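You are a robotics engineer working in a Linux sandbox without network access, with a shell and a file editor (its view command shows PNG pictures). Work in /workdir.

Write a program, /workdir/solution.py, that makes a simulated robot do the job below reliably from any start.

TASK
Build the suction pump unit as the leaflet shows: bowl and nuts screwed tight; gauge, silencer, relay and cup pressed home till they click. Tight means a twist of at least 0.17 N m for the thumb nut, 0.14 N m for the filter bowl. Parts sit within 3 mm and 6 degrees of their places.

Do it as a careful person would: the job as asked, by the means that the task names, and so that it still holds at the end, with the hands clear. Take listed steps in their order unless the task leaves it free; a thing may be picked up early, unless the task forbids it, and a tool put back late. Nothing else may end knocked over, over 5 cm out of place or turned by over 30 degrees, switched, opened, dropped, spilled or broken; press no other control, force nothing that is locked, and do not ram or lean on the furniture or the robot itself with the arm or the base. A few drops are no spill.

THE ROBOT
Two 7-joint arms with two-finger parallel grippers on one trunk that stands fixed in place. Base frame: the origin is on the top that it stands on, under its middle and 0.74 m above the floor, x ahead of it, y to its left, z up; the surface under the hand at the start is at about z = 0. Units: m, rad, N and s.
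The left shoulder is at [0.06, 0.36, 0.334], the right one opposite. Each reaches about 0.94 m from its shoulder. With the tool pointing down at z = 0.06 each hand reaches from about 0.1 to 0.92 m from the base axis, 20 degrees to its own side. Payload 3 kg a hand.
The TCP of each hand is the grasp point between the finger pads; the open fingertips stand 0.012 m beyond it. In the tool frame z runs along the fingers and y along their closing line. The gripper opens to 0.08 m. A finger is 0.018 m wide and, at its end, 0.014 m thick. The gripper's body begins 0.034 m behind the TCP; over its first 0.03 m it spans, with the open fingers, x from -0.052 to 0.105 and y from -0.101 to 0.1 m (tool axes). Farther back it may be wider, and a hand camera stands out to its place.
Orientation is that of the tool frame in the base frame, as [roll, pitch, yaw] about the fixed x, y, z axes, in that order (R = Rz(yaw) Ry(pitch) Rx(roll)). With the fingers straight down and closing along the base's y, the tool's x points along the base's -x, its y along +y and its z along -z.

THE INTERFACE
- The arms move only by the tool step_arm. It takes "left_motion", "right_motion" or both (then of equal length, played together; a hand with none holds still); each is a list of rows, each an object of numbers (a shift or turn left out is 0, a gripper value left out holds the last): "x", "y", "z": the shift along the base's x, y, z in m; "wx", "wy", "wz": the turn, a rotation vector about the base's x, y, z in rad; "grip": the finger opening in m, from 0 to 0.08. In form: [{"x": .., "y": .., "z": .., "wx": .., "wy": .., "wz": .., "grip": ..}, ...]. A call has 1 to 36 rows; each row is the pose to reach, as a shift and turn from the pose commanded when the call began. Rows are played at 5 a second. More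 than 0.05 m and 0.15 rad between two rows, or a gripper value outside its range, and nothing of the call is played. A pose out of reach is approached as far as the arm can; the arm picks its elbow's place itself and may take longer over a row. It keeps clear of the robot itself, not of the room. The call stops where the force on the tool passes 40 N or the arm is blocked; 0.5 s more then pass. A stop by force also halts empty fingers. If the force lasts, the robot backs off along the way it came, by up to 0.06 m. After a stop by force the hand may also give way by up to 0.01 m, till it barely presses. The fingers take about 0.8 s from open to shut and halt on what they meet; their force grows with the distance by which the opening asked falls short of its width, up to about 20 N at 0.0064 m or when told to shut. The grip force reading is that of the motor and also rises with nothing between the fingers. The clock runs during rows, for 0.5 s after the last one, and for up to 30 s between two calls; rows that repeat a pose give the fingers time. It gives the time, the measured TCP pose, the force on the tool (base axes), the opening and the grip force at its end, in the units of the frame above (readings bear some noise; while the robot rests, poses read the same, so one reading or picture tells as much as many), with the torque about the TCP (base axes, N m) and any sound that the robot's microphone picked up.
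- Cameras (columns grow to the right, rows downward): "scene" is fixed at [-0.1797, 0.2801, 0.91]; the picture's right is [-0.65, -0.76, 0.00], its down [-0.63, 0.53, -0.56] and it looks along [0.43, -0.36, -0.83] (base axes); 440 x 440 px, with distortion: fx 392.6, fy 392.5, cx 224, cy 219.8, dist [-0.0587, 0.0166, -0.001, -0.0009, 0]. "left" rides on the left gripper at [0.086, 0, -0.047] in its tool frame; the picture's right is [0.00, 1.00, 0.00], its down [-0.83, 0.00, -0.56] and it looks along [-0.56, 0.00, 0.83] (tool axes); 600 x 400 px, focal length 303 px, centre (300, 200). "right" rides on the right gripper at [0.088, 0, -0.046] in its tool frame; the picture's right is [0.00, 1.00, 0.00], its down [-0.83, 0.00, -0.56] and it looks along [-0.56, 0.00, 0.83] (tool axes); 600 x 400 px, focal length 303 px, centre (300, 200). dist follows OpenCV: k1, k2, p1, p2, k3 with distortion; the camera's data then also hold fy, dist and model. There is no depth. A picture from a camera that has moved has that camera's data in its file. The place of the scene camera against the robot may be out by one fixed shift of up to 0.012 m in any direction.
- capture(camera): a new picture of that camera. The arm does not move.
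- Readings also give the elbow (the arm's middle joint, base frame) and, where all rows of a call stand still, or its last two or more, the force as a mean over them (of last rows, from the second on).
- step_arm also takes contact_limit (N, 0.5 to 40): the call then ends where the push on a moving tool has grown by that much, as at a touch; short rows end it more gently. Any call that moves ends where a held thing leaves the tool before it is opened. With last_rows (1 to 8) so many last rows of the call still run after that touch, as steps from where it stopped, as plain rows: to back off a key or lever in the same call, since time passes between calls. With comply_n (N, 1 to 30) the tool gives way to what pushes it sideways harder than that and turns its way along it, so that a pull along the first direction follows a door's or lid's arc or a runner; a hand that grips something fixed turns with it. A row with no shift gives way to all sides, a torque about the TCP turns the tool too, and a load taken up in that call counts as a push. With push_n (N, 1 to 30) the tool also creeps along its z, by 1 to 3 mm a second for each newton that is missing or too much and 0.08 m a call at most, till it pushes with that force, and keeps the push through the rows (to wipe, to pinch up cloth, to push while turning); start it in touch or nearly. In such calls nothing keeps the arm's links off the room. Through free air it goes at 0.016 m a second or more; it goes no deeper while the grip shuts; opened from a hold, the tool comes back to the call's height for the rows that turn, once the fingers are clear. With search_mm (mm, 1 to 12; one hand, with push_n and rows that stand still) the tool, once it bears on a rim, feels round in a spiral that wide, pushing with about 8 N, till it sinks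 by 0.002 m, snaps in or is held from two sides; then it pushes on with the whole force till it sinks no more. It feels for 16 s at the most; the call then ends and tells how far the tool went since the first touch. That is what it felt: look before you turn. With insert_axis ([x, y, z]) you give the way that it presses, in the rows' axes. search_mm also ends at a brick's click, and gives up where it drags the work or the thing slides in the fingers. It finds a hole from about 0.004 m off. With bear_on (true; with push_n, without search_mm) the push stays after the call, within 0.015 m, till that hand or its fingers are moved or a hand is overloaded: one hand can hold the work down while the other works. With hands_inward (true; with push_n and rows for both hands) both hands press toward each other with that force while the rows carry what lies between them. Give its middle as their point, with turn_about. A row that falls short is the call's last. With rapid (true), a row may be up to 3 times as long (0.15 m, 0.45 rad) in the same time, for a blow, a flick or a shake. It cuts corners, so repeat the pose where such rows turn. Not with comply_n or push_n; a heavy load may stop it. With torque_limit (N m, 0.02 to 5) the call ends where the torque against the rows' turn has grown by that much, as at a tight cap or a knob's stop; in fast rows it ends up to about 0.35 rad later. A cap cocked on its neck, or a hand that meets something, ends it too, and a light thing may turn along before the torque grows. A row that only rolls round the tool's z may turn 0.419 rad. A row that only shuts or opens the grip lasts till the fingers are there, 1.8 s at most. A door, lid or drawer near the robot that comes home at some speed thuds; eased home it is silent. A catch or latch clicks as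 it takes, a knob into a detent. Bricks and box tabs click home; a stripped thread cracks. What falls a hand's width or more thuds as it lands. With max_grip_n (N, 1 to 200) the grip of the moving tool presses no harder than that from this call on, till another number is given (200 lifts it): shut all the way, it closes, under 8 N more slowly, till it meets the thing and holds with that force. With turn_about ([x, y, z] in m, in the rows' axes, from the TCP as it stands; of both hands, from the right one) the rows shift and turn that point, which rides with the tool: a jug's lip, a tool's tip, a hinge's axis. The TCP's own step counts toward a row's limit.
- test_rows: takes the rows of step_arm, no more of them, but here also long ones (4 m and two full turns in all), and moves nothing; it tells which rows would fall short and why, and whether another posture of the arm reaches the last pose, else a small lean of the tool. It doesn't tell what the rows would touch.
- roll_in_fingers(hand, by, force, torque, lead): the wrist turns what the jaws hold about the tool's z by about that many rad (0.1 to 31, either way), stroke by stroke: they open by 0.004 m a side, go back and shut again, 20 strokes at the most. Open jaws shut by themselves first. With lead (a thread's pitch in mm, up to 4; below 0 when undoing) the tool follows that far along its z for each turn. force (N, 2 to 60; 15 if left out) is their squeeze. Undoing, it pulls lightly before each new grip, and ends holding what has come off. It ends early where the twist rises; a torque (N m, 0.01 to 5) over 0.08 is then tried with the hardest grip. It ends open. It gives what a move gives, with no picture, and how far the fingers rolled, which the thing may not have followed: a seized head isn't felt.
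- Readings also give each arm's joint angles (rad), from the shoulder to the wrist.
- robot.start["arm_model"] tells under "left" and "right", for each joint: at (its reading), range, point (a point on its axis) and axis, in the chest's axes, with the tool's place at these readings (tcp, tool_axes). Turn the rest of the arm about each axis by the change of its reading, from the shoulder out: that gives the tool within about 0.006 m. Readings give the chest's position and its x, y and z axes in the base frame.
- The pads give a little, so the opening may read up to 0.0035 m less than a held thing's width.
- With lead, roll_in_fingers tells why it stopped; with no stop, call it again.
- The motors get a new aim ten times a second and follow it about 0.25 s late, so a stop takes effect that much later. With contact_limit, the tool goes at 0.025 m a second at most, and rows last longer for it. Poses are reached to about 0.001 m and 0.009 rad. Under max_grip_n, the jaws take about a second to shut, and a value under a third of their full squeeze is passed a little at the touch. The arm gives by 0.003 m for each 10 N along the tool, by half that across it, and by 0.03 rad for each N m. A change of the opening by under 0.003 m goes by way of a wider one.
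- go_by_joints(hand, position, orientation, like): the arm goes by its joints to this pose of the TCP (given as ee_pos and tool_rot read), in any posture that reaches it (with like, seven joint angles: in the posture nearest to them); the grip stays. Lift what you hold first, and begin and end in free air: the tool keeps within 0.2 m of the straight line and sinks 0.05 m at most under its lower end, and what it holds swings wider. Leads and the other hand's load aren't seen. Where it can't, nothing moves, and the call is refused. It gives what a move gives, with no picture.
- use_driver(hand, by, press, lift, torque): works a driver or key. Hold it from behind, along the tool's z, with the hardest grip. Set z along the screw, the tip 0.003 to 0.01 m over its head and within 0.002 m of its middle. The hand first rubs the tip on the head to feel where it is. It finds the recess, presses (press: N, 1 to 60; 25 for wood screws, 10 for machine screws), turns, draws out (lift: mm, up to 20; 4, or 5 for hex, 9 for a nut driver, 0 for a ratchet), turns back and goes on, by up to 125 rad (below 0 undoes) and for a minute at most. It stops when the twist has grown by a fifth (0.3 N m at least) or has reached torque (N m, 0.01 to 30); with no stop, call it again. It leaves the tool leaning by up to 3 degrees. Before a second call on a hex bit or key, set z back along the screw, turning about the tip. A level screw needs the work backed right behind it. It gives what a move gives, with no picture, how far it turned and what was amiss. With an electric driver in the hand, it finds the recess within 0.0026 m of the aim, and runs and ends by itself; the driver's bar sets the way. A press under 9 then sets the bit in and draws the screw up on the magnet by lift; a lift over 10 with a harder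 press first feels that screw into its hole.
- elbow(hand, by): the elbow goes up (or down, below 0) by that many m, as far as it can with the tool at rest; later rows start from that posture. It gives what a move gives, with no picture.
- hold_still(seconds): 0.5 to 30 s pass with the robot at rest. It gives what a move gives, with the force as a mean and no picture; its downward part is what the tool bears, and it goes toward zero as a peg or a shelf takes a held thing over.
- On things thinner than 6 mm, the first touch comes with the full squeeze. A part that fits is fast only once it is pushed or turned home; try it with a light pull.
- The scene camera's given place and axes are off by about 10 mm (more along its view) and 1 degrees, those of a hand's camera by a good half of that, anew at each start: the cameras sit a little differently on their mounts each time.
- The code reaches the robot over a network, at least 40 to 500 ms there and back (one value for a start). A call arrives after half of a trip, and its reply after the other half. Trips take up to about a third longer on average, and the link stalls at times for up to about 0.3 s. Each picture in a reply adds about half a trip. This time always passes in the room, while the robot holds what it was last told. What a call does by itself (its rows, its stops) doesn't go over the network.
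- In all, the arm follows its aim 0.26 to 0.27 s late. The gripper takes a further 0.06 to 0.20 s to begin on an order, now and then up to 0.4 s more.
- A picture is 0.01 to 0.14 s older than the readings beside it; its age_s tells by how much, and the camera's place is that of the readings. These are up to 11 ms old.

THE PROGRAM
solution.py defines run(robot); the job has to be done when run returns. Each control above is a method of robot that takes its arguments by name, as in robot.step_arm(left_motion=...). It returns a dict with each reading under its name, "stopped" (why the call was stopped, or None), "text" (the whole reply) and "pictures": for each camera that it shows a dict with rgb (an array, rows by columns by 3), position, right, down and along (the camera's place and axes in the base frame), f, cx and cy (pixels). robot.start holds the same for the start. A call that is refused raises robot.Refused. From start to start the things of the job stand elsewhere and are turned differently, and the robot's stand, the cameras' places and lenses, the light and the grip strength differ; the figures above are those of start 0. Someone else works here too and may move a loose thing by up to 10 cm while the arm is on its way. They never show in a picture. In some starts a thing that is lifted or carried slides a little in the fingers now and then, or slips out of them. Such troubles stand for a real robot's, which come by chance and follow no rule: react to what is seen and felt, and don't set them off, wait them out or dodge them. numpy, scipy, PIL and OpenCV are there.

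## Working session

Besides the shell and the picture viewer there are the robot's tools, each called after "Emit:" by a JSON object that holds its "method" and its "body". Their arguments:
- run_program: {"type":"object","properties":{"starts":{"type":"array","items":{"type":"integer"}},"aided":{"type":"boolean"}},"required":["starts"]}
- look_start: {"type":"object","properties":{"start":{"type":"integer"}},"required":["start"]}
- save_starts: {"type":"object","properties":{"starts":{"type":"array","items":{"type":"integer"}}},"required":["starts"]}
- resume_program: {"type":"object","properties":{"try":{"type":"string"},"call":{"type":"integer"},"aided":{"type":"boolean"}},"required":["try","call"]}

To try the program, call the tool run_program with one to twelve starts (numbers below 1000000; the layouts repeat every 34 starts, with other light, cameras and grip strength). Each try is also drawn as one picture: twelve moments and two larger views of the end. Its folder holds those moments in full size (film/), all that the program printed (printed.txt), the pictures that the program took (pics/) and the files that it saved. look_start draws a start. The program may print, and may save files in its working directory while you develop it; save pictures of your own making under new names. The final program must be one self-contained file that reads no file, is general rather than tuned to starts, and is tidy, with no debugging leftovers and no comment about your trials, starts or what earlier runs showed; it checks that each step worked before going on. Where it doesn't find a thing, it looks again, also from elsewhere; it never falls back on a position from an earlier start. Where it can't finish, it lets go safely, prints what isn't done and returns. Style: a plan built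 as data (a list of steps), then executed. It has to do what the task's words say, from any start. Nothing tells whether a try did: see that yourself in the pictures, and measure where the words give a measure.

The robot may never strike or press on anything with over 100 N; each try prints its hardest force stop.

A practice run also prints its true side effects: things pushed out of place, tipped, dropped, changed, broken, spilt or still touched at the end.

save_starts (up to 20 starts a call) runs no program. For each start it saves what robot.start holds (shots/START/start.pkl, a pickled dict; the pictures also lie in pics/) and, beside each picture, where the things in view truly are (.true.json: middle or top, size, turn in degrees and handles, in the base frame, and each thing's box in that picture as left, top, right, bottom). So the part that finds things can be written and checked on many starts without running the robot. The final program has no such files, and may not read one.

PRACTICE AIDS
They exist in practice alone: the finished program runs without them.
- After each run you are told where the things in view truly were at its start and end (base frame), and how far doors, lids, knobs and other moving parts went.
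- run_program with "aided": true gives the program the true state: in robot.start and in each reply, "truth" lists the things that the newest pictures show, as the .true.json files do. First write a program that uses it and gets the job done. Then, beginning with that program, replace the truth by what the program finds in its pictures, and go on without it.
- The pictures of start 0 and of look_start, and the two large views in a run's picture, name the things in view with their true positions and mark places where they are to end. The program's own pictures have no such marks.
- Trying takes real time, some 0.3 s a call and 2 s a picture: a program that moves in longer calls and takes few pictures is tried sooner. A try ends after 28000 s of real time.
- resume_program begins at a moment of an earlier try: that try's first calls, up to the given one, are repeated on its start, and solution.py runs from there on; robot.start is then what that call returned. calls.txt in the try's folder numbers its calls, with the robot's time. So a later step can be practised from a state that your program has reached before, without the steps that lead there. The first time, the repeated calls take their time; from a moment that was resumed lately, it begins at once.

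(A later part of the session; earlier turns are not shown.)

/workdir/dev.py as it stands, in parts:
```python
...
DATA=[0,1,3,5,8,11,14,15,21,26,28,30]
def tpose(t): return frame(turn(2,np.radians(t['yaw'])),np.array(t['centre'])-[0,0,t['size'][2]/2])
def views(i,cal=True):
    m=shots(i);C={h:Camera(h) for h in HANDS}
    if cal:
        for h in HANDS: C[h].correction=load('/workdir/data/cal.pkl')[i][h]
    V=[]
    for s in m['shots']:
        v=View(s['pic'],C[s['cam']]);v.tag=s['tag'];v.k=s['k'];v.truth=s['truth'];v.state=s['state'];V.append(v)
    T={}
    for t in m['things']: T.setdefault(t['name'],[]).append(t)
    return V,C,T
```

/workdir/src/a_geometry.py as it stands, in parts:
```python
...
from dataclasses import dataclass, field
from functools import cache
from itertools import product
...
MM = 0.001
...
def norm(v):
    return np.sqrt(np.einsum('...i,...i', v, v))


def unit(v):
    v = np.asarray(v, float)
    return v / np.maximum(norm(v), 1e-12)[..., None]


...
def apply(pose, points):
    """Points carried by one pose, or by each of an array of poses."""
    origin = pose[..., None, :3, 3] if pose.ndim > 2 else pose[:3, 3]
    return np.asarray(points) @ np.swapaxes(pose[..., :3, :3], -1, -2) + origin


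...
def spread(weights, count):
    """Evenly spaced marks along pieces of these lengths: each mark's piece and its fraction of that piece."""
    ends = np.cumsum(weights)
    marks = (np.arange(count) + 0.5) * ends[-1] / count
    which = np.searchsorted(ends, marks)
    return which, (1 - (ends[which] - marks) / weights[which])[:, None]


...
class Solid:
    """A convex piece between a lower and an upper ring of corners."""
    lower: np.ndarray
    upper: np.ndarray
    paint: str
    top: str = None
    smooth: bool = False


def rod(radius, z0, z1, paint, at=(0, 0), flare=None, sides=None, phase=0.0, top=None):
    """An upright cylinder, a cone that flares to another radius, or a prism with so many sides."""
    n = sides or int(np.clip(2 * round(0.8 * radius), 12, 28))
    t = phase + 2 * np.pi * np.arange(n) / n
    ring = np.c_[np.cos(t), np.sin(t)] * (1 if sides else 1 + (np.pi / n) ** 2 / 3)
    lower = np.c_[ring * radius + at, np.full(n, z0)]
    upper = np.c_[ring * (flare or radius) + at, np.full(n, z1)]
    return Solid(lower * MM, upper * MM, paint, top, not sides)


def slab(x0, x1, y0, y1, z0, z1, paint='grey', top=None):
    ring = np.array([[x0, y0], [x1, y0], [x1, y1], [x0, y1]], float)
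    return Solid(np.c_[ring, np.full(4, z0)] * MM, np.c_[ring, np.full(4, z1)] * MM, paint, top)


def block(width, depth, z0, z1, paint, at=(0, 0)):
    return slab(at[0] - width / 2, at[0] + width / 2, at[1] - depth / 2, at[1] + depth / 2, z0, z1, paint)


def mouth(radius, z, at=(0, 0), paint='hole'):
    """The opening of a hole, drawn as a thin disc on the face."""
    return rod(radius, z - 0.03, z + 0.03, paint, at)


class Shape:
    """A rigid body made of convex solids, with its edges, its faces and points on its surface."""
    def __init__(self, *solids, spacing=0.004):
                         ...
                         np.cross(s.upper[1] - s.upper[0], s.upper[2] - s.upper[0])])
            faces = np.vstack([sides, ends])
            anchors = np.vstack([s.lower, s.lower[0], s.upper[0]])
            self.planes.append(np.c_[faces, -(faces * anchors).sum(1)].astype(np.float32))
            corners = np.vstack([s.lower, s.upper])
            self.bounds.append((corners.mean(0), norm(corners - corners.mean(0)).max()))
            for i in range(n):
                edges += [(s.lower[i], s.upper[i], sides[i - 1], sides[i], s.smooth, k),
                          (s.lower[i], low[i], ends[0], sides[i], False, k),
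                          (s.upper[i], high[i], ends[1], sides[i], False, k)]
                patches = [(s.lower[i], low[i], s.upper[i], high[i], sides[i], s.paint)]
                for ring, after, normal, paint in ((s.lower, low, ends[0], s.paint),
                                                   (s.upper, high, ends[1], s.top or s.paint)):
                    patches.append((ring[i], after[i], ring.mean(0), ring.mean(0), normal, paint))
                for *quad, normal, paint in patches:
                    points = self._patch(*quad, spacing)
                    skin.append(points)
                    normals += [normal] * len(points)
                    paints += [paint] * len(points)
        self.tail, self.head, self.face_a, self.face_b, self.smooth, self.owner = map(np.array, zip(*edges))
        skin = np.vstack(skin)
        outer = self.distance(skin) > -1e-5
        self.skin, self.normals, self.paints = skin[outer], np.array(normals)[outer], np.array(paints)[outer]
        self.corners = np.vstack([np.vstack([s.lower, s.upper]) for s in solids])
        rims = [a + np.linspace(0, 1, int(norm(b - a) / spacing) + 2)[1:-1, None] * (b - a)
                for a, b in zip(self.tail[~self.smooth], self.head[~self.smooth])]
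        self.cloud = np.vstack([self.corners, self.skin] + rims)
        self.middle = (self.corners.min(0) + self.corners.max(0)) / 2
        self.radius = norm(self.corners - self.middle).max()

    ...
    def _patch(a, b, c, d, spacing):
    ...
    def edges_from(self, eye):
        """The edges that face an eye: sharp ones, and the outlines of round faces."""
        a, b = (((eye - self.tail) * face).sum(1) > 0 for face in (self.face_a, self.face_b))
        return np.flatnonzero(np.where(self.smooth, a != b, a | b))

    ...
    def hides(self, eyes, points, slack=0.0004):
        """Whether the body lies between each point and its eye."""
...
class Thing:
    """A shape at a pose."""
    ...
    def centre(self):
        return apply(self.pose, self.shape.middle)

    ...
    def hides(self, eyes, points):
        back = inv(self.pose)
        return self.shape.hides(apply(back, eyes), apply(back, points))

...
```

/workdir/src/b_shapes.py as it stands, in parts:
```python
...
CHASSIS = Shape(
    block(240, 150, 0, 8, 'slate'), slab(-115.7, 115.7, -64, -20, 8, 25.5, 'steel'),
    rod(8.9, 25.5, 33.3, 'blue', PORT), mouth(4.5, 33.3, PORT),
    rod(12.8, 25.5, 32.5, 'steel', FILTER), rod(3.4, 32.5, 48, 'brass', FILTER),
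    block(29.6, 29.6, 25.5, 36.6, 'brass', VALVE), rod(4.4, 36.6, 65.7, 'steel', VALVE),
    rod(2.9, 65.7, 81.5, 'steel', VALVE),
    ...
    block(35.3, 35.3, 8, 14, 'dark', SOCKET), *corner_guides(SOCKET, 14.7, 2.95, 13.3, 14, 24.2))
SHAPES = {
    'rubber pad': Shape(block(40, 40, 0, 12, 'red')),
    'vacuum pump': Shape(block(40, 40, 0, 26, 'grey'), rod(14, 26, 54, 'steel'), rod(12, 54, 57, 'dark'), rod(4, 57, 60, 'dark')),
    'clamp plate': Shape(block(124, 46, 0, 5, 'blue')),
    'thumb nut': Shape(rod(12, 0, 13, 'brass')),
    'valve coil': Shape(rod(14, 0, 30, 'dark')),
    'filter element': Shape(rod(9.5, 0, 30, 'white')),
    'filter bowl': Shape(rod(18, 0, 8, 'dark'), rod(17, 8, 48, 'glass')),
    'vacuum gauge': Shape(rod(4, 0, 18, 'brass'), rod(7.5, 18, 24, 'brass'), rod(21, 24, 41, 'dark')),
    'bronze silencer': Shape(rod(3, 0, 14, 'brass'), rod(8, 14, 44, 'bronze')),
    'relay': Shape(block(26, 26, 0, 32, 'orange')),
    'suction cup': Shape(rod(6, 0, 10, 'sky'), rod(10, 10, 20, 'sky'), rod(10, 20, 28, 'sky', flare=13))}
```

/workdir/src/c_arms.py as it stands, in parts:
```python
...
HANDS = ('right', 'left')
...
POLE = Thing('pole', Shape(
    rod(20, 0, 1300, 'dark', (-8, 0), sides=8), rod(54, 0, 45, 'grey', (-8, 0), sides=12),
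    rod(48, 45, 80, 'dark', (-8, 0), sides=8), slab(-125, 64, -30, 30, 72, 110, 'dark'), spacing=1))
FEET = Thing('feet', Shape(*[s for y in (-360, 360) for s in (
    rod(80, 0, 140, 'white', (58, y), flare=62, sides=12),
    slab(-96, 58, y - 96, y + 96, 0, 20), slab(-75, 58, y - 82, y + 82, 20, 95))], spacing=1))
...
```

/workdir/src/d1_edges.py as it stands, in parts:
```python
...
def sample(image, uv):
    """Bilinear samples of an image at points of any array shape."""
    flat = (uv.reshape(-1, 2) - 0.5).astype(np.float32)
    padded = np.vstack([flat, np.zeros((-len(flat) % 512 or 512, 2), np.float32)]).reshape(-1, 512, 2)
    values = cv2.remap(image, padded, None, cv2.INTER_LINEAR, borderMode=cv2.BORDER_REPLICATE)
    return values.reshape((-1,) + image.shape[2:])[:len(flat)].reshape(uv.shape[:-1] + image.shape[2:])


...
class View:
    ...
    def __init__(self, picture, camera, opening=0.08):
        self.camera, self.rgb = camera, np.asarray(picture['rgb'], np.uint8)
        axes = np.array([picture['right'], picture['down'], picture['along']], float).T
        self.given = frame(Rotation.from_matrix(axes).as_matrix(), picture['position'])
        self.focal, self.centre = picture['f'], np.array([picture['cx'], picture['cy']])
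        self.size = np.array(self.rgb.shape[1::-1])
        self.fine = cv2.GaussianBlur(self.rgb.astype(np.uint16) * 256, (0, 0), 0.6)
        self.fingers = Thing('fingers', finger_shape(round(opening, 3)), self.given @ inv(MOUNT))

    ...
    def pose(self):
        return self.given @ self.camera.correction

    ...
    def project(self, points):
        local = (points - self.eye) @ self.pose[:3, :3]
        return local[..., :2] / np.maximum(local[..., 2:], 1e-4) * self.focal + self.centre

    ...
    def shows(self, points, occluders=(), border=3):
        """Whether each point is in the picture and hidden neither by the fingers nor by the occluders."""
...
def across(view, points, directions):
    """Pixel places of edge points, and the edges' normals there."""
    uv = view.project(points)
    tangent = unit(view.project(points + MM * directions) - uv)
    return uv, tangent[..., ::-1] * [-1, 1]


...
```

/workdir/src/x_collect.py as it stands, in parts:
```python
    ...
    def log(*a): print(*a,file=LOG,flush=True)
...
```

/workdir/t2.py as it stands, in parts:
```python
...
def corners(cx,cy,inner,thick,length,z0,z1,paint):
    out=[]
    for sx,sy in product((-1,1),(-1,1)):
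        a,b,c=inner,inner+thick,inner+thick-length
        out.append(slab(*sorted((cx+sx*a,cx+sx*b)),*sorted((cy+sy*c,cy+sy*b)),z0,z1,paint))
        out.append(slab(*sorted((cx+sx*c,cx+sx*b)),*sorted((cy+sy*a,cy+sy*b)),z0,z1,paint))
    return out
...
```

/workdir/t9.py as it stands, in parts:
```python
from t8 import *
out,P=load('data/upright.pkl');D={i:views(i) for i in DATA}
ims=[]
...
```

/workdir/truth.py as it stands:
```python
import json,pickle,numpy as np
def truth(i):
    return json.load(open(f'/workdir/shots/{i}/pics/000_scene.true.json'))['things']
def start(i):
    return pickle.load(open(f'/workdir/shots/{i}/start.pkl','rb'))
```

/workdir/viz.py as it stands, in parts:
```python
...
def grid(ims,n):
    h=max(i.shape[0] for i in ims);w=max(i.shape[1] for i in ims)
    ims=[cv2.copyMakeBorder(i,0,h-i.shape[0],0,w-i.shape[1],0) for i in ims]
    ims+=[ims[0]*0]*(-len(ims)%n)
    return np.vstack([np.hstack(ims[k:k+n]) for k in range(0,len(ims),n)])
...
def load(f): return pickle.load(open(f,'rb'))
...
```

View /workdir/pics/a.png

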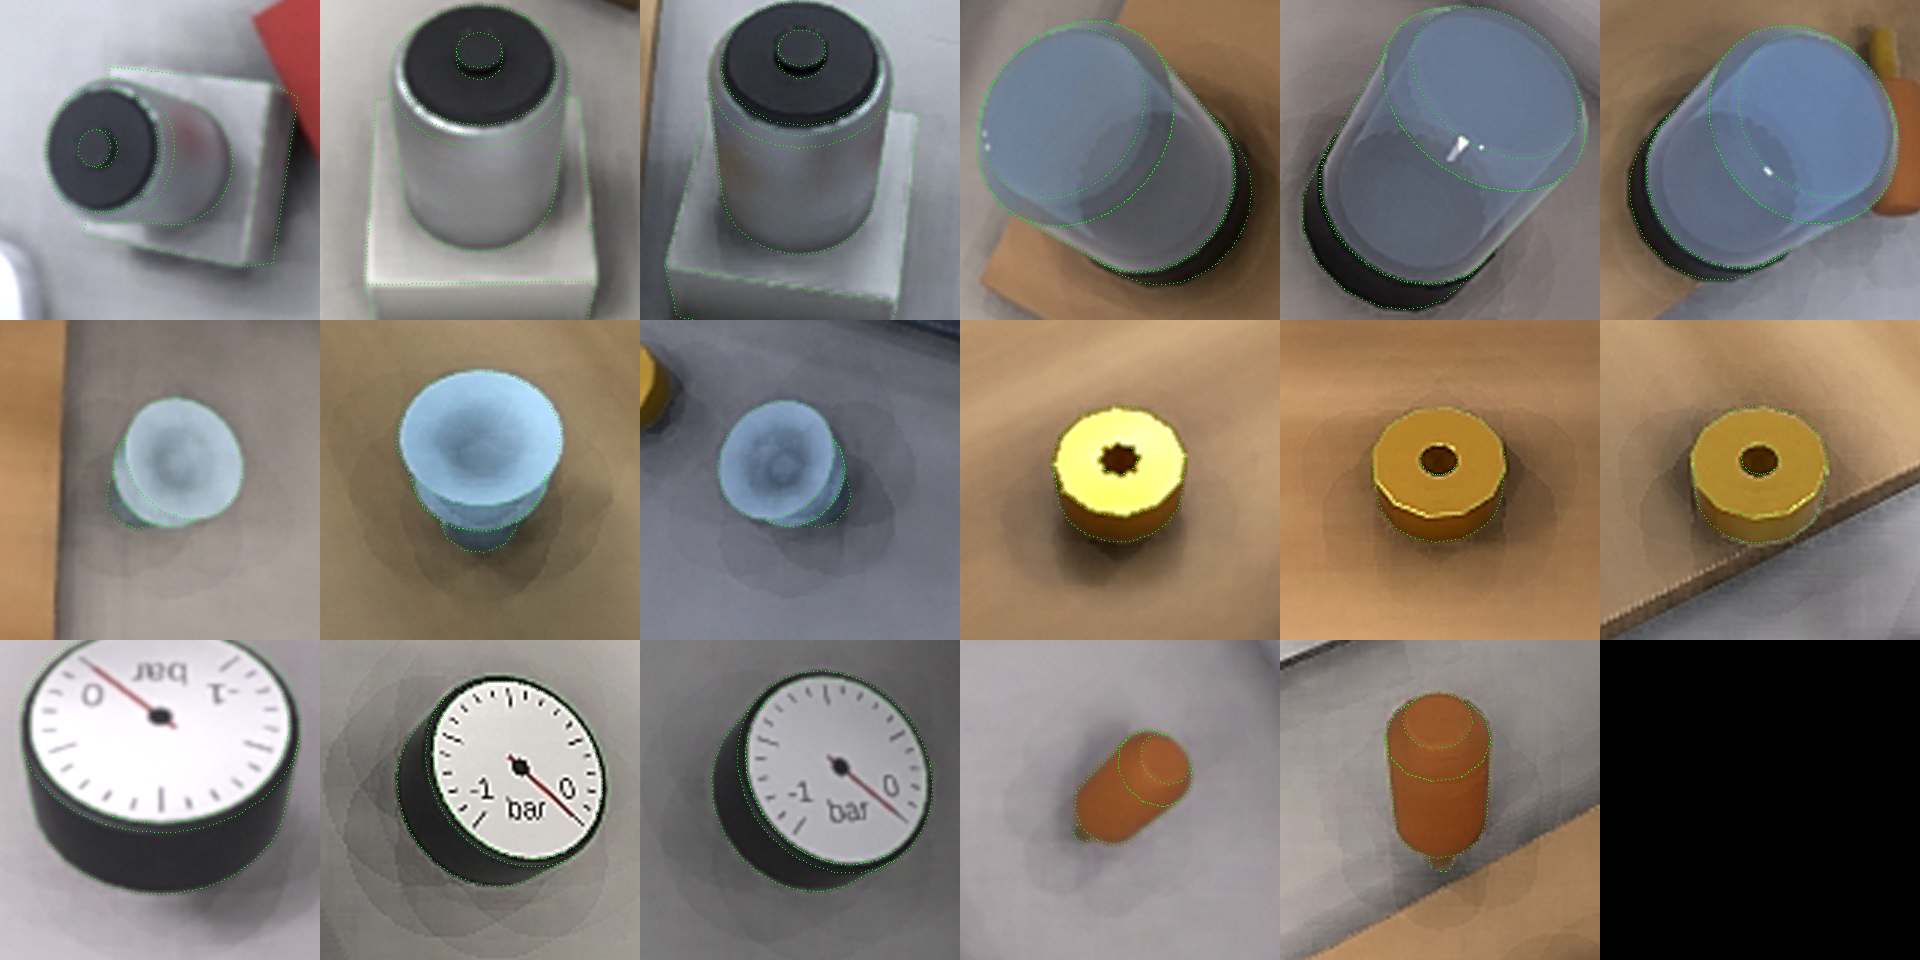

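```bash
cd /workdir; python3 - <<'EOF'
s=open('src/a_geometry.py').read()
s=s.replace('''    """A convex piece between a lower and an upper ring of corners."""
    lower: np.ndarray
    upper: np.ndarray
    paint: str
    top: str = None
    smooth: bool = False


def rod(radius, z0, z1, paint, at=(0, 0), flare=None, sides=None, phase=0.0, top=None):''','''    """A convex piece between a lower and an upper ring of corners.

    Smooth sides and a soft upper rim show as edges only in outline, and a seamless lower rim never does.
    """
    lower: np.ndarray
    upper: np.ndarray
    paint: str
    smooth: bool = False
    soft: bool = False
    seamless: bool = False


def rod(radius, z0, z1, paint='grey', at=(0, 0), flare=None, sides=None, phase=0.0, soft=False):''')
s=s.replace("paint, top, not sides)","paint, not sides, soft, bool(flare))")
s=s.replace("paint='grey', top=None):","paint='grey'):").replace("np.full(4, z1)] * MM, paint, top)","np.full(4, z1)] * MM, paint)")
s=s.replace('''                          (s.lower[i], low[i], ends[0], sides[i], False, k),
                          (s.upper[i], high[i], ends[1], sides[i], False, k)]
                patches = [(s.lower[i], low[i], s.upper[i], high[i], sides[i], s.paint)]
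                for ring, after, normal, paint in ((s.lower, low, ends[0], s.paint),
                                                   (s.upper, high, ends[1], s.top or s.paint)):
                    patches.append((ring[i], after[i], ring.mean(0), ring.mean(0), normal, paint))
                for *quad, normal, paint in patches:
                    points = self._patch(*quad, spacing)
                    skin.append(points)
                    normals += [normal] * len(points)
                    paints += [paint] * len(points)
''','''                          (s.upper[i], high[i], ends[1], sides[i], s.soft, k)]
                if not s.seamless:
                    edges.append((s.lower[i], low[i], ends[0], sides[i], False, k))
                for *quad, normal in ((s.lower[i], low[i], s.upper[i], high[i], sides[i]),
                                      (s.lower[i], low[i], s.lower.mean(0), s.lower.mean(0), ends[0]),
                                      (s.upper[i], high[i], s.upper.mean(0), s.upper.mean(0), ends[1])):
                    points = self._patch(*quad, spacing)
                    skin.append(points)
                    normals += [normal] * len(points)
                    paints += [s.paint] * len(points)
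''')
s=s.replace("for a, b in zip(self.tail[~self.smooth], self.head[~self.smooth])]","for a, b in zip(self.tail, self.head)]")
open('src/a_geometry.py','w').write(s)
s=open('src/b_shapes.py').read()
s=s[:s.index('SHAPES = {')]+'''SHAPES = {
    'rubber pad': Shape(block(39.6, 39.6, 0, 12, 'red')),
    'vacuum pump': Shape(block(39.8, 39.8, 0, 21.4, 'grey'), rod(13.9, 21.4, 54, 'steel', soft=True),
                         rod(11.8, 54, 56.6, 'dark', soft=True), rod(3.4, 56.6, 59.5, 'dark', soft=True)),
    'clamp plate': Shape(block(123.8, 45.6, 0, 5, 'blue'),
                         *[mouth(radius, z, (x, 0), 'any') for radius, x in ((15, 0), (4.1, 50), (4.1, -50)) for z in (0, 5)]),
    'thumb nut': Shape(rod(6, 0, 4, 'brass'), rod(11.6, 4, 13, 'brass'), mouth(3.3, 0), mouth(3.3, 13)),
    'valve coil': Shape(rod(13.9, 0, 30, 'dark'), mouth(5, 0), mouth(5, 30)),
    'filter element': Shape(rod(9.4, 0, 30, 'cream'), mouth(4.5, 0, paint='any'), mouth(4.5, 30, paint='any')),
    'filter bowl': Shape(rod(17.8, 0, 11, 'dark'), rod(17.5, 11, 44, 'glass', soft=True),
                         rod(17.5, 44, 48, 'glass', flare=14, soft=True)),
    'vacuum gauge': Shape(rod(3.9, 0, 18, 'brass'), rod(7.3, 18, 24.5, 'brass'), rod(20.8, 24.5, 40.7, 'dark', soft=True),
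                          mouth(19.1, 40.7, paint='dial')),
    'bronze silencer': Shape(rod(2.9, 0, 16, 'brass'), rod(7.9, 16, 40, 'bronze', soft=True),
                             rod(7.9, 40, 44, 'bronze', flare=5, soft=True)),
    'relay': Shape(block(25.4, 25.4, 0, 31.6, 'orange')),
    'suction cup': Shape(rod(7.3, 0, 12.4, 'sky'), rod(7.3, 12.4, 16.9, 'sky', flare=11.8),
                         rod(11.8, 16.9, 20, 'sky', flare=7), rod(7, 20, 28, 'sky', flare=13.4))}


'''
open('src/b_shapes.py','w').write(s)
EOF
cat > src/d0_colour.py <<'EOF'
# ---------------------------------------------------------------- colours

def grey_of(rgb):
    """The commonest near-neutral colour of a picture, which is that of the table and the walls."""
    pixels = rgb[:300:4, ::4].reshape(-1, 3).astype(float)
    pixels = pixels[(pixels.min(1) > 50) & (pixels.max(1) < 250)]
    tints, grey = pixels / pixels.mean(1, keepdims=True), np.ones(3)
    for width in (0.12, 0.06, 0.04, 0.04):
        weight = np.exp(-(norm(tints - grey) / width) ** 2) + 1e-12
        grey = weight @ tints / weight.sum()
    return grey


def colour_features(rgb, grey):
    """Redness and blueness against green, and log brightness against the table nearby, for each pixel."""
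    balanced = cv2.GaussianBlur(rgb.astype(np.float32), (0, 0), 0.7) / grey.astype(np.float32)
    red, green, blue = cv2.split(balanced)
    bright = np.maximum(np.maximum(red, green), blue)
    small = cv2.resize(red, None, fx=1 / 8, fy=1 / 8, interpolation=cv2.INTER_AREA).clip(0, 255).astype(np.uint8)
    small = np.maximum(cv2.medianBlur(small, 15), 0.6 * np.percentile(small, 70)).astype(np.float32)
    level = cv2.resize(cv2.GaussianBlur(small, (0, 0), 2), bright.shape[::-1])
    scale = bright + 0.15 * level
    return cv2.merge([(red - green) / scale, (blue - green) / scale, np.log((bright + 0.05 * level) / (1.05 * level))])


EOF
cat > t10.py <<'EOF'
from dev import *
out,P=load('data/upright.pkl');cal=load('data/cal.pkl');S={}
for i in DATA:
    V,C,T=views(i)
    things=[Thing(n,SHAPES[n],p) for n in out for a,j,p,ks in out[n] if a==i]+[Thing('chassis',CHASSIS,cal[i]['chassis'])]
    for t in T['large parts board']+T['small parts board']: things.append(Thing('board',Shape(block(t['size'][0]*1e3-20,t['size'][1]*1e3-20,7.9,8,'wood'),spacing=.02),tpose(t)))
    G={h:np.array([grey_of(v.rgb) for v in V if v.camera.hand==h]) for h in HANDS}
    print(i,[(np.median(g,0).round(3),g.std(0).round(3).max()) for g in G.values()])
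    for v in V:
        if v.tag in('start',): continue
        F=colour_features(v.rgb,np.median(G[v.camera.hand],0))
        for t in things:
            if norm(t.centre-v.eye)>.5 or not v.shows(t.centre[None],(FEET,POLE))[0]: continue
            sh=t.shape;X=apply(t.pose,sh.skin);c=((sh.normals@t.pose[:3,:3].T)*unit(v.eye-X)).sum(1)
            k=np.flatnonzero(np.random.rand(len(c))<c*(.05 if t.name=='chassis' else .5));k=k[v.shows(X[k],things)]
            if not len(k): continue
            f=sample(F,v.project(X[k]))
            for p in set(sh.paints[k]): S.setdefault((p,t.name),[]).append(f[sh.paints[k]==p])
        S.setdefault(('all','all'),[]).append(F[:300:20,::20].reshape(-1,3))
S={k:np.vstack(v) for k,v in S.items()};pickle.dump(S,open('data/paints.pkl','wb'))
ims=[]
for k in sorted(S):
    f=S[k];m=np.median(f,0);u=unit(m[:2]) if norm(m[:2])>.08 else np.array([1.,0]);g=np.c_[f[:,:2]@u,f[:,:2]@[-u[1],u[0]],f[:,2]]
    q=np.percentile(g,[10,90],axis=0);print(str(k[0]),k[1],len(f),m.round(2),((q[1]-q[0])/2.56).round(3))
    H=np.histogram2d(f[:,1],f[:,0],100,[(-1,1),(-1,1)])[0];H2=np.histogram2d(-f[:,2],f[:,:2]@u,100,[(-1,2.5),(-.5,1.5)])[0]
    im=np.hstack([H/H.max(),H2/H2.max()])**.4*255;im=cv2.resize(im.astype(np.uint8),None,fx=1.9,fy=1.9);im[:,0]=255;im[0]=255
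    cv2.putText(im,f'{k[0]} {k[1]}',(3,15),0,.5,255);ims.append(im)
cv2.imwrite('pics/a.png',grid(ims,5))
EOF
python3 t10.py
```

```text
0 [(array([1.021, 0.993, 0.986]), np.float64(0.005)), (array([1.027, 1.   , 0.973]), np.float64(0.003))]
1 [(array([1.049, 0.99 , 0.962]), np.float64(0.005)), (array([1.051, 0.988, 0.96 ]), np.float64(0.003))]
3 [(array([0.975, 0.985, 1.04 ]), np.float64(0.004)), (array([0.982, 0.989, 1.029]), np.float64(0.004))]
5 [(array([1.015, 0.98 , 1.005]), np.float64(0.004)), (array([1.018, 0.996, 0.986]), np.float64(0.003))]
8 [(array([0.945, 1.004, 1.051]), np.float64(0.005)), (array([0.967, 0.995, 1.038]), np.float64(0.002))]
11 [(array([1.047, 0.98 , 0.973]), np.float64(0.006)), (array([1.088, 0.979, 0.931]), np.float64(0.003))]
14 [(array([1.012, 0.997, 0.991]), np.float64(0.005)), (array([1.039, 1.004, 0.958]), np.float64(0.004))]
15 [(array([1.029, 1.002, 0.969]), np.float64(0.004)), (array([0.967, 1.011, 1.021]), np.float64(0.004))]
21 [(array([0.962, 0.977, 1.061]), np.float64(0.004)), (array([0.985, 1.   , 1.016]), np.float64(0.003))]
26 [(array([1.035, 0.992, 0.973]), np.float64(0.006)), (array([1.019, 0.995, 0.987]), np.float64(0.004))]
28 [(array([1.001, 0.989, 1.009]), np.float64(0.006)), (array([0.963, 0.996, 1.04 ]), np.float64(0.003))]
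30 [(array([0.988, 0.995, 1.017]), np.float64(0.005)), (array([1.023, 1.   , 0.977]), np.float64(0.004))]
all all 232650 [ 0.   -0.    0.02] [0.075 0.1   0.169]
any clamp plate 5744 [ 0.1  -0.07 -0.54] [0.252 0.114 0.469]
any filter element 567 [ 0.01 -0.05 -0.59] [0.013 0.02  0.457]
blue chassis 190 [-0.17  0.39  0.28] [0.062 0.015 0.417]
blue clamp plate 12973 [-0.28  0.42  0.23] [0.047 0.017 0.221]
brass bronze silencer 174 [ 0.15 -0.2  -0.47] [0.139 0.047 0.165]
brass chassis 852 [ 0.17 -0.4  -0.18] [0.135 0.024 0.435]
brass thumb nut 5659 [ 0.19 -0.43 -0.02] [0.062 0.025 0.297]
brass vacuum gauge 185 [ 0.13 -0.23 -0.68] [0.146 0.023 0.189]
bronze bronze silencer 992 [ 0.34 -0.25 -0.15] [0.057 0.014 0.136]
cream filter element 1947 [ 0.01 -0.04 -0.06] [0.009 0.01  0.31 ]
dark chassis 1496 [-0.03  0.06 -1.05] [0.021 0.027 0.418]
dark filter bowl 724 [ 0.    0.01 -1.44] [0.065 0.062 0.347]
dark vacuum gauge 941 [-0.    0.02 -1.19] [0.017 0.022 0.231]
dark vacuum pump 1375 [-0.02  0.04 -0.89] [0.009 0.01  0.253]
dark valve coil 3186 [-0.01  0.03 -1.03] [0.018 0.023 0.317]
dial vacuum gauge 4371 [-0.01  0.01  0.32] [0.014 0.005 0.188]
glass filter bowl 5225 [-0.12  0.12 -0.01] [0.047 0.007 0.212]
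grey vacuum pump 2613 [-0.   -0.01 -0.15] [0.027 0.025 0.313]
hole chassis 154 [-0.14  0.4  -0.68] [0.127 0.062 0.483]
hole thumb nut 2013 [ 0.25 -0.38 -0.71] [0.067 0.053 0.37 ]
hole valve coil 547 [-0.01  0.03 -2.44] [0.02  0.026 0.633]
orange relay 3673 [ 0.37 -0.24 -0.02] [0.076 0.024 0.321]
red rubber pad 3175 [ 0.53 -0.03 -0.02] [0.05  0.008 0.334]
sky suction cup 2072 [-0.12  0.08  0.18] [0.019 0.006 0.267]
slate chassis 7502 [-0.07  0.1  -0.27] [0.023 0.01  0.291]
steel chassis 4020 [-0.02  0.05  0.25] [0.015 0.026 0.394]
steel vacuum pump 1338 [ 0.    0.01 -0.26] [0.034 0.038 0.159]
wood board 6588 [ 0.16 -0.2   0.02] [0.028 0.009 0.085]
```

View /workdir/pics/a.png

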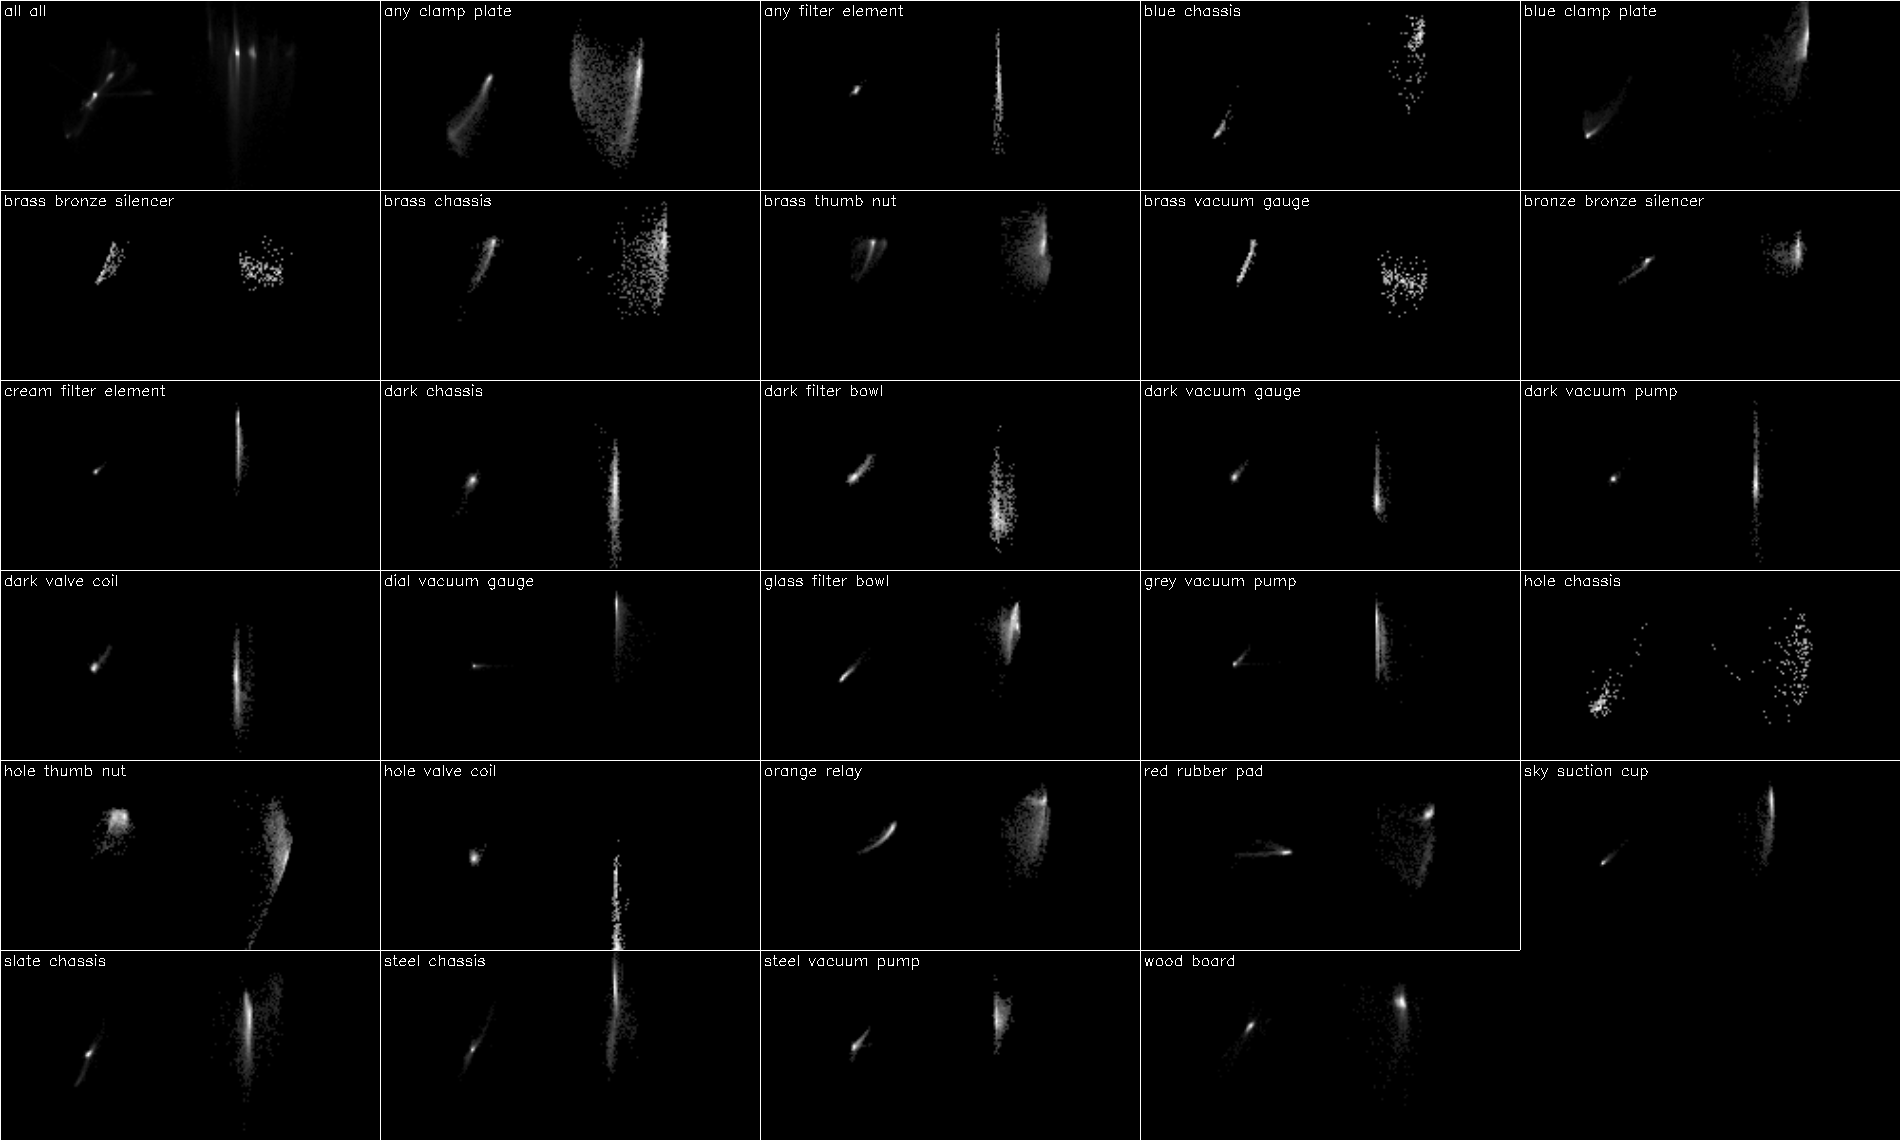

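```bash
cd /workdir; cat > src/d2_colour.py <<'EOF'
# ---------------------------------------------------------------- colours and templates

# Redness and blueness against green, their spread along and across that tint, and the range of log brightness.
PAINTS = {
    'red': (0.52, -0.03, 0.10, 0.03, -1.2, 2), 'orange': (0.37, -0.25, 0.10, 0.035, -0.9, 2),
    'bronze': (0.34, -0.25, 0.07, 0.025, -0.8, 0.4), 'brass': (0.19, -0.43, 0.075, 0.045, -1.1, 2),
    'wood': (0.16, -0.20, 0.04, 0.02, -0.8, 2), 'blue': (-0.28, 0.42, 0.08, 0.04, -1, 2),
    'glass': (-0.13, 0.13, 0.05, 0.015, -0.45, 2), 'sky': (-0.12, 0.08, 0.035, 0.012, -0.6, 2),
    'slate': (-0.07, 0.10, 0.03, 0.018, -1.5, -0.2), 'dark': (0.0, 0.02, 0.07, 0.05, -9, -0.7),
    'white': (0.0, -0.015, 0.04, 0.025, 0.18, 2), 'cream': (0.012, -0.042, 0.02, 0.015, -0.55, 2),
    'grey': (0.0, -0.005, 0.05, 0.04, -0.6, 2), 'steel': (-0.01, 0.03, 0.07, 0.06, -0.65, 2),
    'hole': (0.0, 0.01, 9, 9, -9, -0.4), 'any': (0.0, 0.01, 9, 9, -9, 9)}
LAYERS = {paint: k for k, paint in enumerate(PAINTS)}
PLAIN = ('cream', 'grey', 'steel', 'hole', 'any')
BEARINGS, PAD = 8, 64


def grey_of(rgb):
    """The commonest near-neutral colour of a picture, which is that of the table and the walls."""
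    pixels = rgb[:300:4, ::4].reshape(-1, 3).astype(float)
    pixels = np.vstack([pixels[(pixels.min(1) > 50) & (pixels.max(1) < 250)], np.ones(3)])
    tints, grey = pixels / pixels.mean(1, keepdims=True), np.ones(3)
    for width in (0.12, 0.06, 0.04, 0.04):
        weight = np.exp(-(norm(tints - grey) / width) ** 2)
        grey = weight @ tints / weight.sum()
    return grey


def colour_features(rgb, grey):
    """Redness and blueness against green, and log brightness against the table nearby, for each pixel."""
    balanced = cv2.GaussianBlur(rgb.astype(np.float32), (0, 0), 0.7) / grey.astype(np.float32)
    red, green, blue = cv2.split(cv2.resize(balanced, None, fx=1 / 8, fy=1 / 8, interpolation=cv2.INTER_AREA) + 1)
    ground = (blue < 1.03 * green) & (blue > 0.55 * green) & (red < 1.4 * green) & (red > 0.5 * np.percentile(red, 70))
    weight = ground.astype(np.float32) + np.float32(1e-4)
    for _ in range(2):
        total, count = (cv2.GaussianBlur(a, (0, 0), 3.5) + 0.05 * cv2.GaussianBlur(a, (0, 0), 12)
                        for a in (weight * red, weight))
        level = total / count
        weight = ground / (1 + (np.log(red / level) / 0.12) ** 2) + np.float32(1e-4)
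    red, green, blue = cv2.split(balanced)
    level, bright = cv2.resize(level, red.shape[::-1]), np.maximum(np.maximum(red, green), blue)
    scale = bright + 0.15 * level
    return (red - green) / scale, (blue - green) / scale, np.log((bright + 0.05 * level) / (1.05 * level))


@lru_cache(5)
def layers(view):
    """For each pixel of a padded picture, how well it matches each paint, and an edge of each bearing."""
    red, blue, light = colour_features(view.rgb, np.median(view.camera.greys, 0))
    maps = []
    for r, b, along, athwart, low, high in PAINTS.values():
        c, s = unit([r, b]).astype(np.float32)
        miss = ((((red - r) * c + (blue - b) * s) / along) ** 2 + (((blue - b) * c - (red - r) * s) / athwart) ** 2
                + (np.maximum(np.maximum(low - light, light - high), 0) / 0.07) ** 2)
        maps.append(1 / (1 + (miss / 4) ** 2))
    logs = cv2.GaussianBlur(np.log(view.rgb + np.float32(25)), (0, 0), 1.0)
    dx, dy = (cv2.Sobel(logs, -1, *order) / 8 for order in ((1, 0), (0, 1)))
    xx, xy, yy = (np.einsum('...i,...i', *pair) for pair in ((dx, dx), (dx, dy), (dy, dy)))
    energy, coherence = xx + yy, np.hypot(xx - yy, 2 * xy) + 1e-9
    for bearing in np.arange(BEARINGS, dtype=np.float32) * np.pi / BEARINGS:
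        agreement = ((xx - yy) * np.cos(2 * bearing) + 2 * xy * np.sin(2 * bearing)) / coherence
        maps.append(energy / (energy + 0.03 ** 2) * np.maximum(agreement, 0) ** 2)
    stack = np.full((len(maps), *(view.size[::-1] + 2 * PAD)), 50, np.uint8)
    fingers = np.zeros(view.size[::-1], np.uint8)
    for solid in view.fingers.shape.solids:
        corners = view.project(apply(view.fingers.pose, np.vstack([solid.lower, solid.upper])))
        cv2.fillConvexPoly(fingers, cv2.convexHull(corners.astype(np.int32)), 1)
    for layer, values in zip(stack, maps):
        layer[PAD:-PAD, PAD:-PAD] = np.where(fingers, 50, 255 * values)
    return stack


@cache
def template(shape, direction):
    """Where a shape seen from a direction has its paints, its edges, and the background just outside it."""
    count = 48 if shape.radius < 0.08 else 120
    eye = shape.middle + unit(direction) * max(0.22, 2.5 * shape.radius)
    facing = (shape.normals * unit(eye - shape.skin)).sum(1)
    seen = np.flatnonzero(facing > 0.05)
    seen = seen[~shape.hides(eye, shape.skin[seen])]
    area = {paint: facing[seen][shape.paints[seen] == paint].sum() for paint in set(shape.paints[seen])}
    weights = facing[seen] * [(0.01 if paint == 'any' else area[paint] ** -0.5) for paint in shape.paints[seen]]
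    faces = seen[np.argsort(shape.paints[seen], kind='stable')]
    faces = faces[spread(weights[np.argsort(shape.paints[seen], kind='stable')], count)[0]]

    index = shape.edges_from(eye)
    tail, run = shape.tail[index], shape.head[index] - shape.tail[index]
    which, t = spread(norm(np.cross(run, unit(eye - tail))), 6 * count)
    points, run, owners = tail[which] + t * run[which], unit(run[which]), shape.owner[index][which]
    seen = ~shape.hides(eye, points)
    points, run, owners = points[seen], run[seen], owners[seen]
    edges = spread(np.ones(len(points)), count)[0]

    aside = unit(np.cross(run, eye - points)) * max(0.003, 0.06 * shape.radius)
    halo, paints = np.vstack([points + aside, points - aside]), np.tile([shape.solids[k].paint for k in owners], 2)
    outside = ~shape.hides(eye, 2 * halo - eye)
    vivid = outside & ~np.isin(paints, PLAIN)
    ring = spread(vivid + 1e-6 * outside + 1e-12, count // 2)[0]
    ring_layers = [LAYERS[paint if vivid.any() else 'white'] for paint in paints[ring]]
    return (np.vstack([shape.skin[faces], points[edges], halo[ring]]), run[edges],
            np.array([LAYERS[paint] for paint in shape.paints[faces]] + [0] * count + ring_layers))


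def scan(view, shape, poses, shifts=((0, 0),)):
    """How well a picture shows a shape at each pose, moved by each shift in pixels: paint, edges and clear halo."""
    back = np.einsum('nji,nj->ni', poses[:, :3, :3], view.eye - poses[:, :3, 3]) - shape.middle
    points, run, layer = map(np.array, zip(*[template(shape, tuple(d)) for d in np.rint(unit(back) * 7)]))
    count, rot = run.shape[1], np.swapaxes(poses[:, :3, :3], 1, 2)
    points = points @ rot + poses[:, None, :3, 3]
    normal = across(view, points[:, count:2 * count], run @ rot)[1]
    bearing = np.rint(np.arctan2(normal[..., 1], normal[..., 0]) / np.pi * BEARINGS).astype(int) % BEARINGS
    layer[:, count:2 * count] = len(PAINTS) + bearing
    stack, shifts = layers(view), np.asarray(shifts)
    reach = np.abs(shifts).max()
    uv = np.clip(np.floor(view.project(points)) + PAD, reach, view.size + 2 * PAD - 1 - reach).astype(int)
    flat = (layer * stack.shape[1] + uv[..., 1]) * stack.shape[2] + uv[..., 0]
    values = stack.take(flat.T[:, :, None].astype(np.int32) + (shifts @ [1, stack.shape[2]]).astype(np.int32))
    paint, edges, halo = (part.sum(0, np.uint16) / (255 * len(part)) for part in np.split(values, [count, 2 * count]))
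    return paint, edges, 1 - halo


def likeness(view, shape, poses, shifts=((0, 0),)):
    paint, edges, clear = scan(view, shape, poses, shifts)
    return paint * edges * clear


EOF
rm src/d0_colour.py
sed -i "s/from functools import cache/from functools import cache, lru_cache/" src/a_geometry.py
sed -i "s/paint='dial'/paint='white'/" src/b_shapes.py
python3 - <<'EOF'
s=open('/workdir/src/d1_edges.py').read()
s=s.replace("        self.fingers = Thing(","        camera.greys.append(grey_of(self.rgb))\n        self.fingers = Thing(")
open('/workdir/src/d1_edges.py','w').write(s)
EOF
cat > t11.py <<'EOF'
from dev import *
pal=dict(red=(0,0,255),orange=(0,128,255),brass=(0,255,255),wood=(30,70,90),blue=(255,0,0),glass=(255,150,50),sky=(255,255,0),slate=(90,40,60),dark=(255,0,255),white=(255,255,255),cream=(0,200,0))
ims=[]
for i,ks in ((0,(8,10)),(3,(8,)),(15,(8,)),(11,(9,)),(21,(8,))):
    V,C,T=views(i)
    for k in ks:
        v=V[k];t=time.time();L=layers(v)[:,PAD:-PAD,PAD:-PAD];print(time.time()-t)
        A=np.array([L[LAYERS[p]] for p in pal]);im=(np.array(list(pal.values()))[A.argmax(0)]*(A.max(0)/255)[...,None]).astype(np.uint8)
        ims+=[v.rgb[::-1,::-1,::-1],im[::-1,::-1],cv2.cvtColor(L[len(PAINTS):].max(0),8)[::-1,::-1]]
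cv2.imwrite('pics/a.png',grid(ims[:12],3))
EOF
python3 t11.py
```

```text
0.06408071517944336
0.054251909255981445
0.04539680480957031
0.04465651512145996
0.044245004653930664
0.04439377784729004
```

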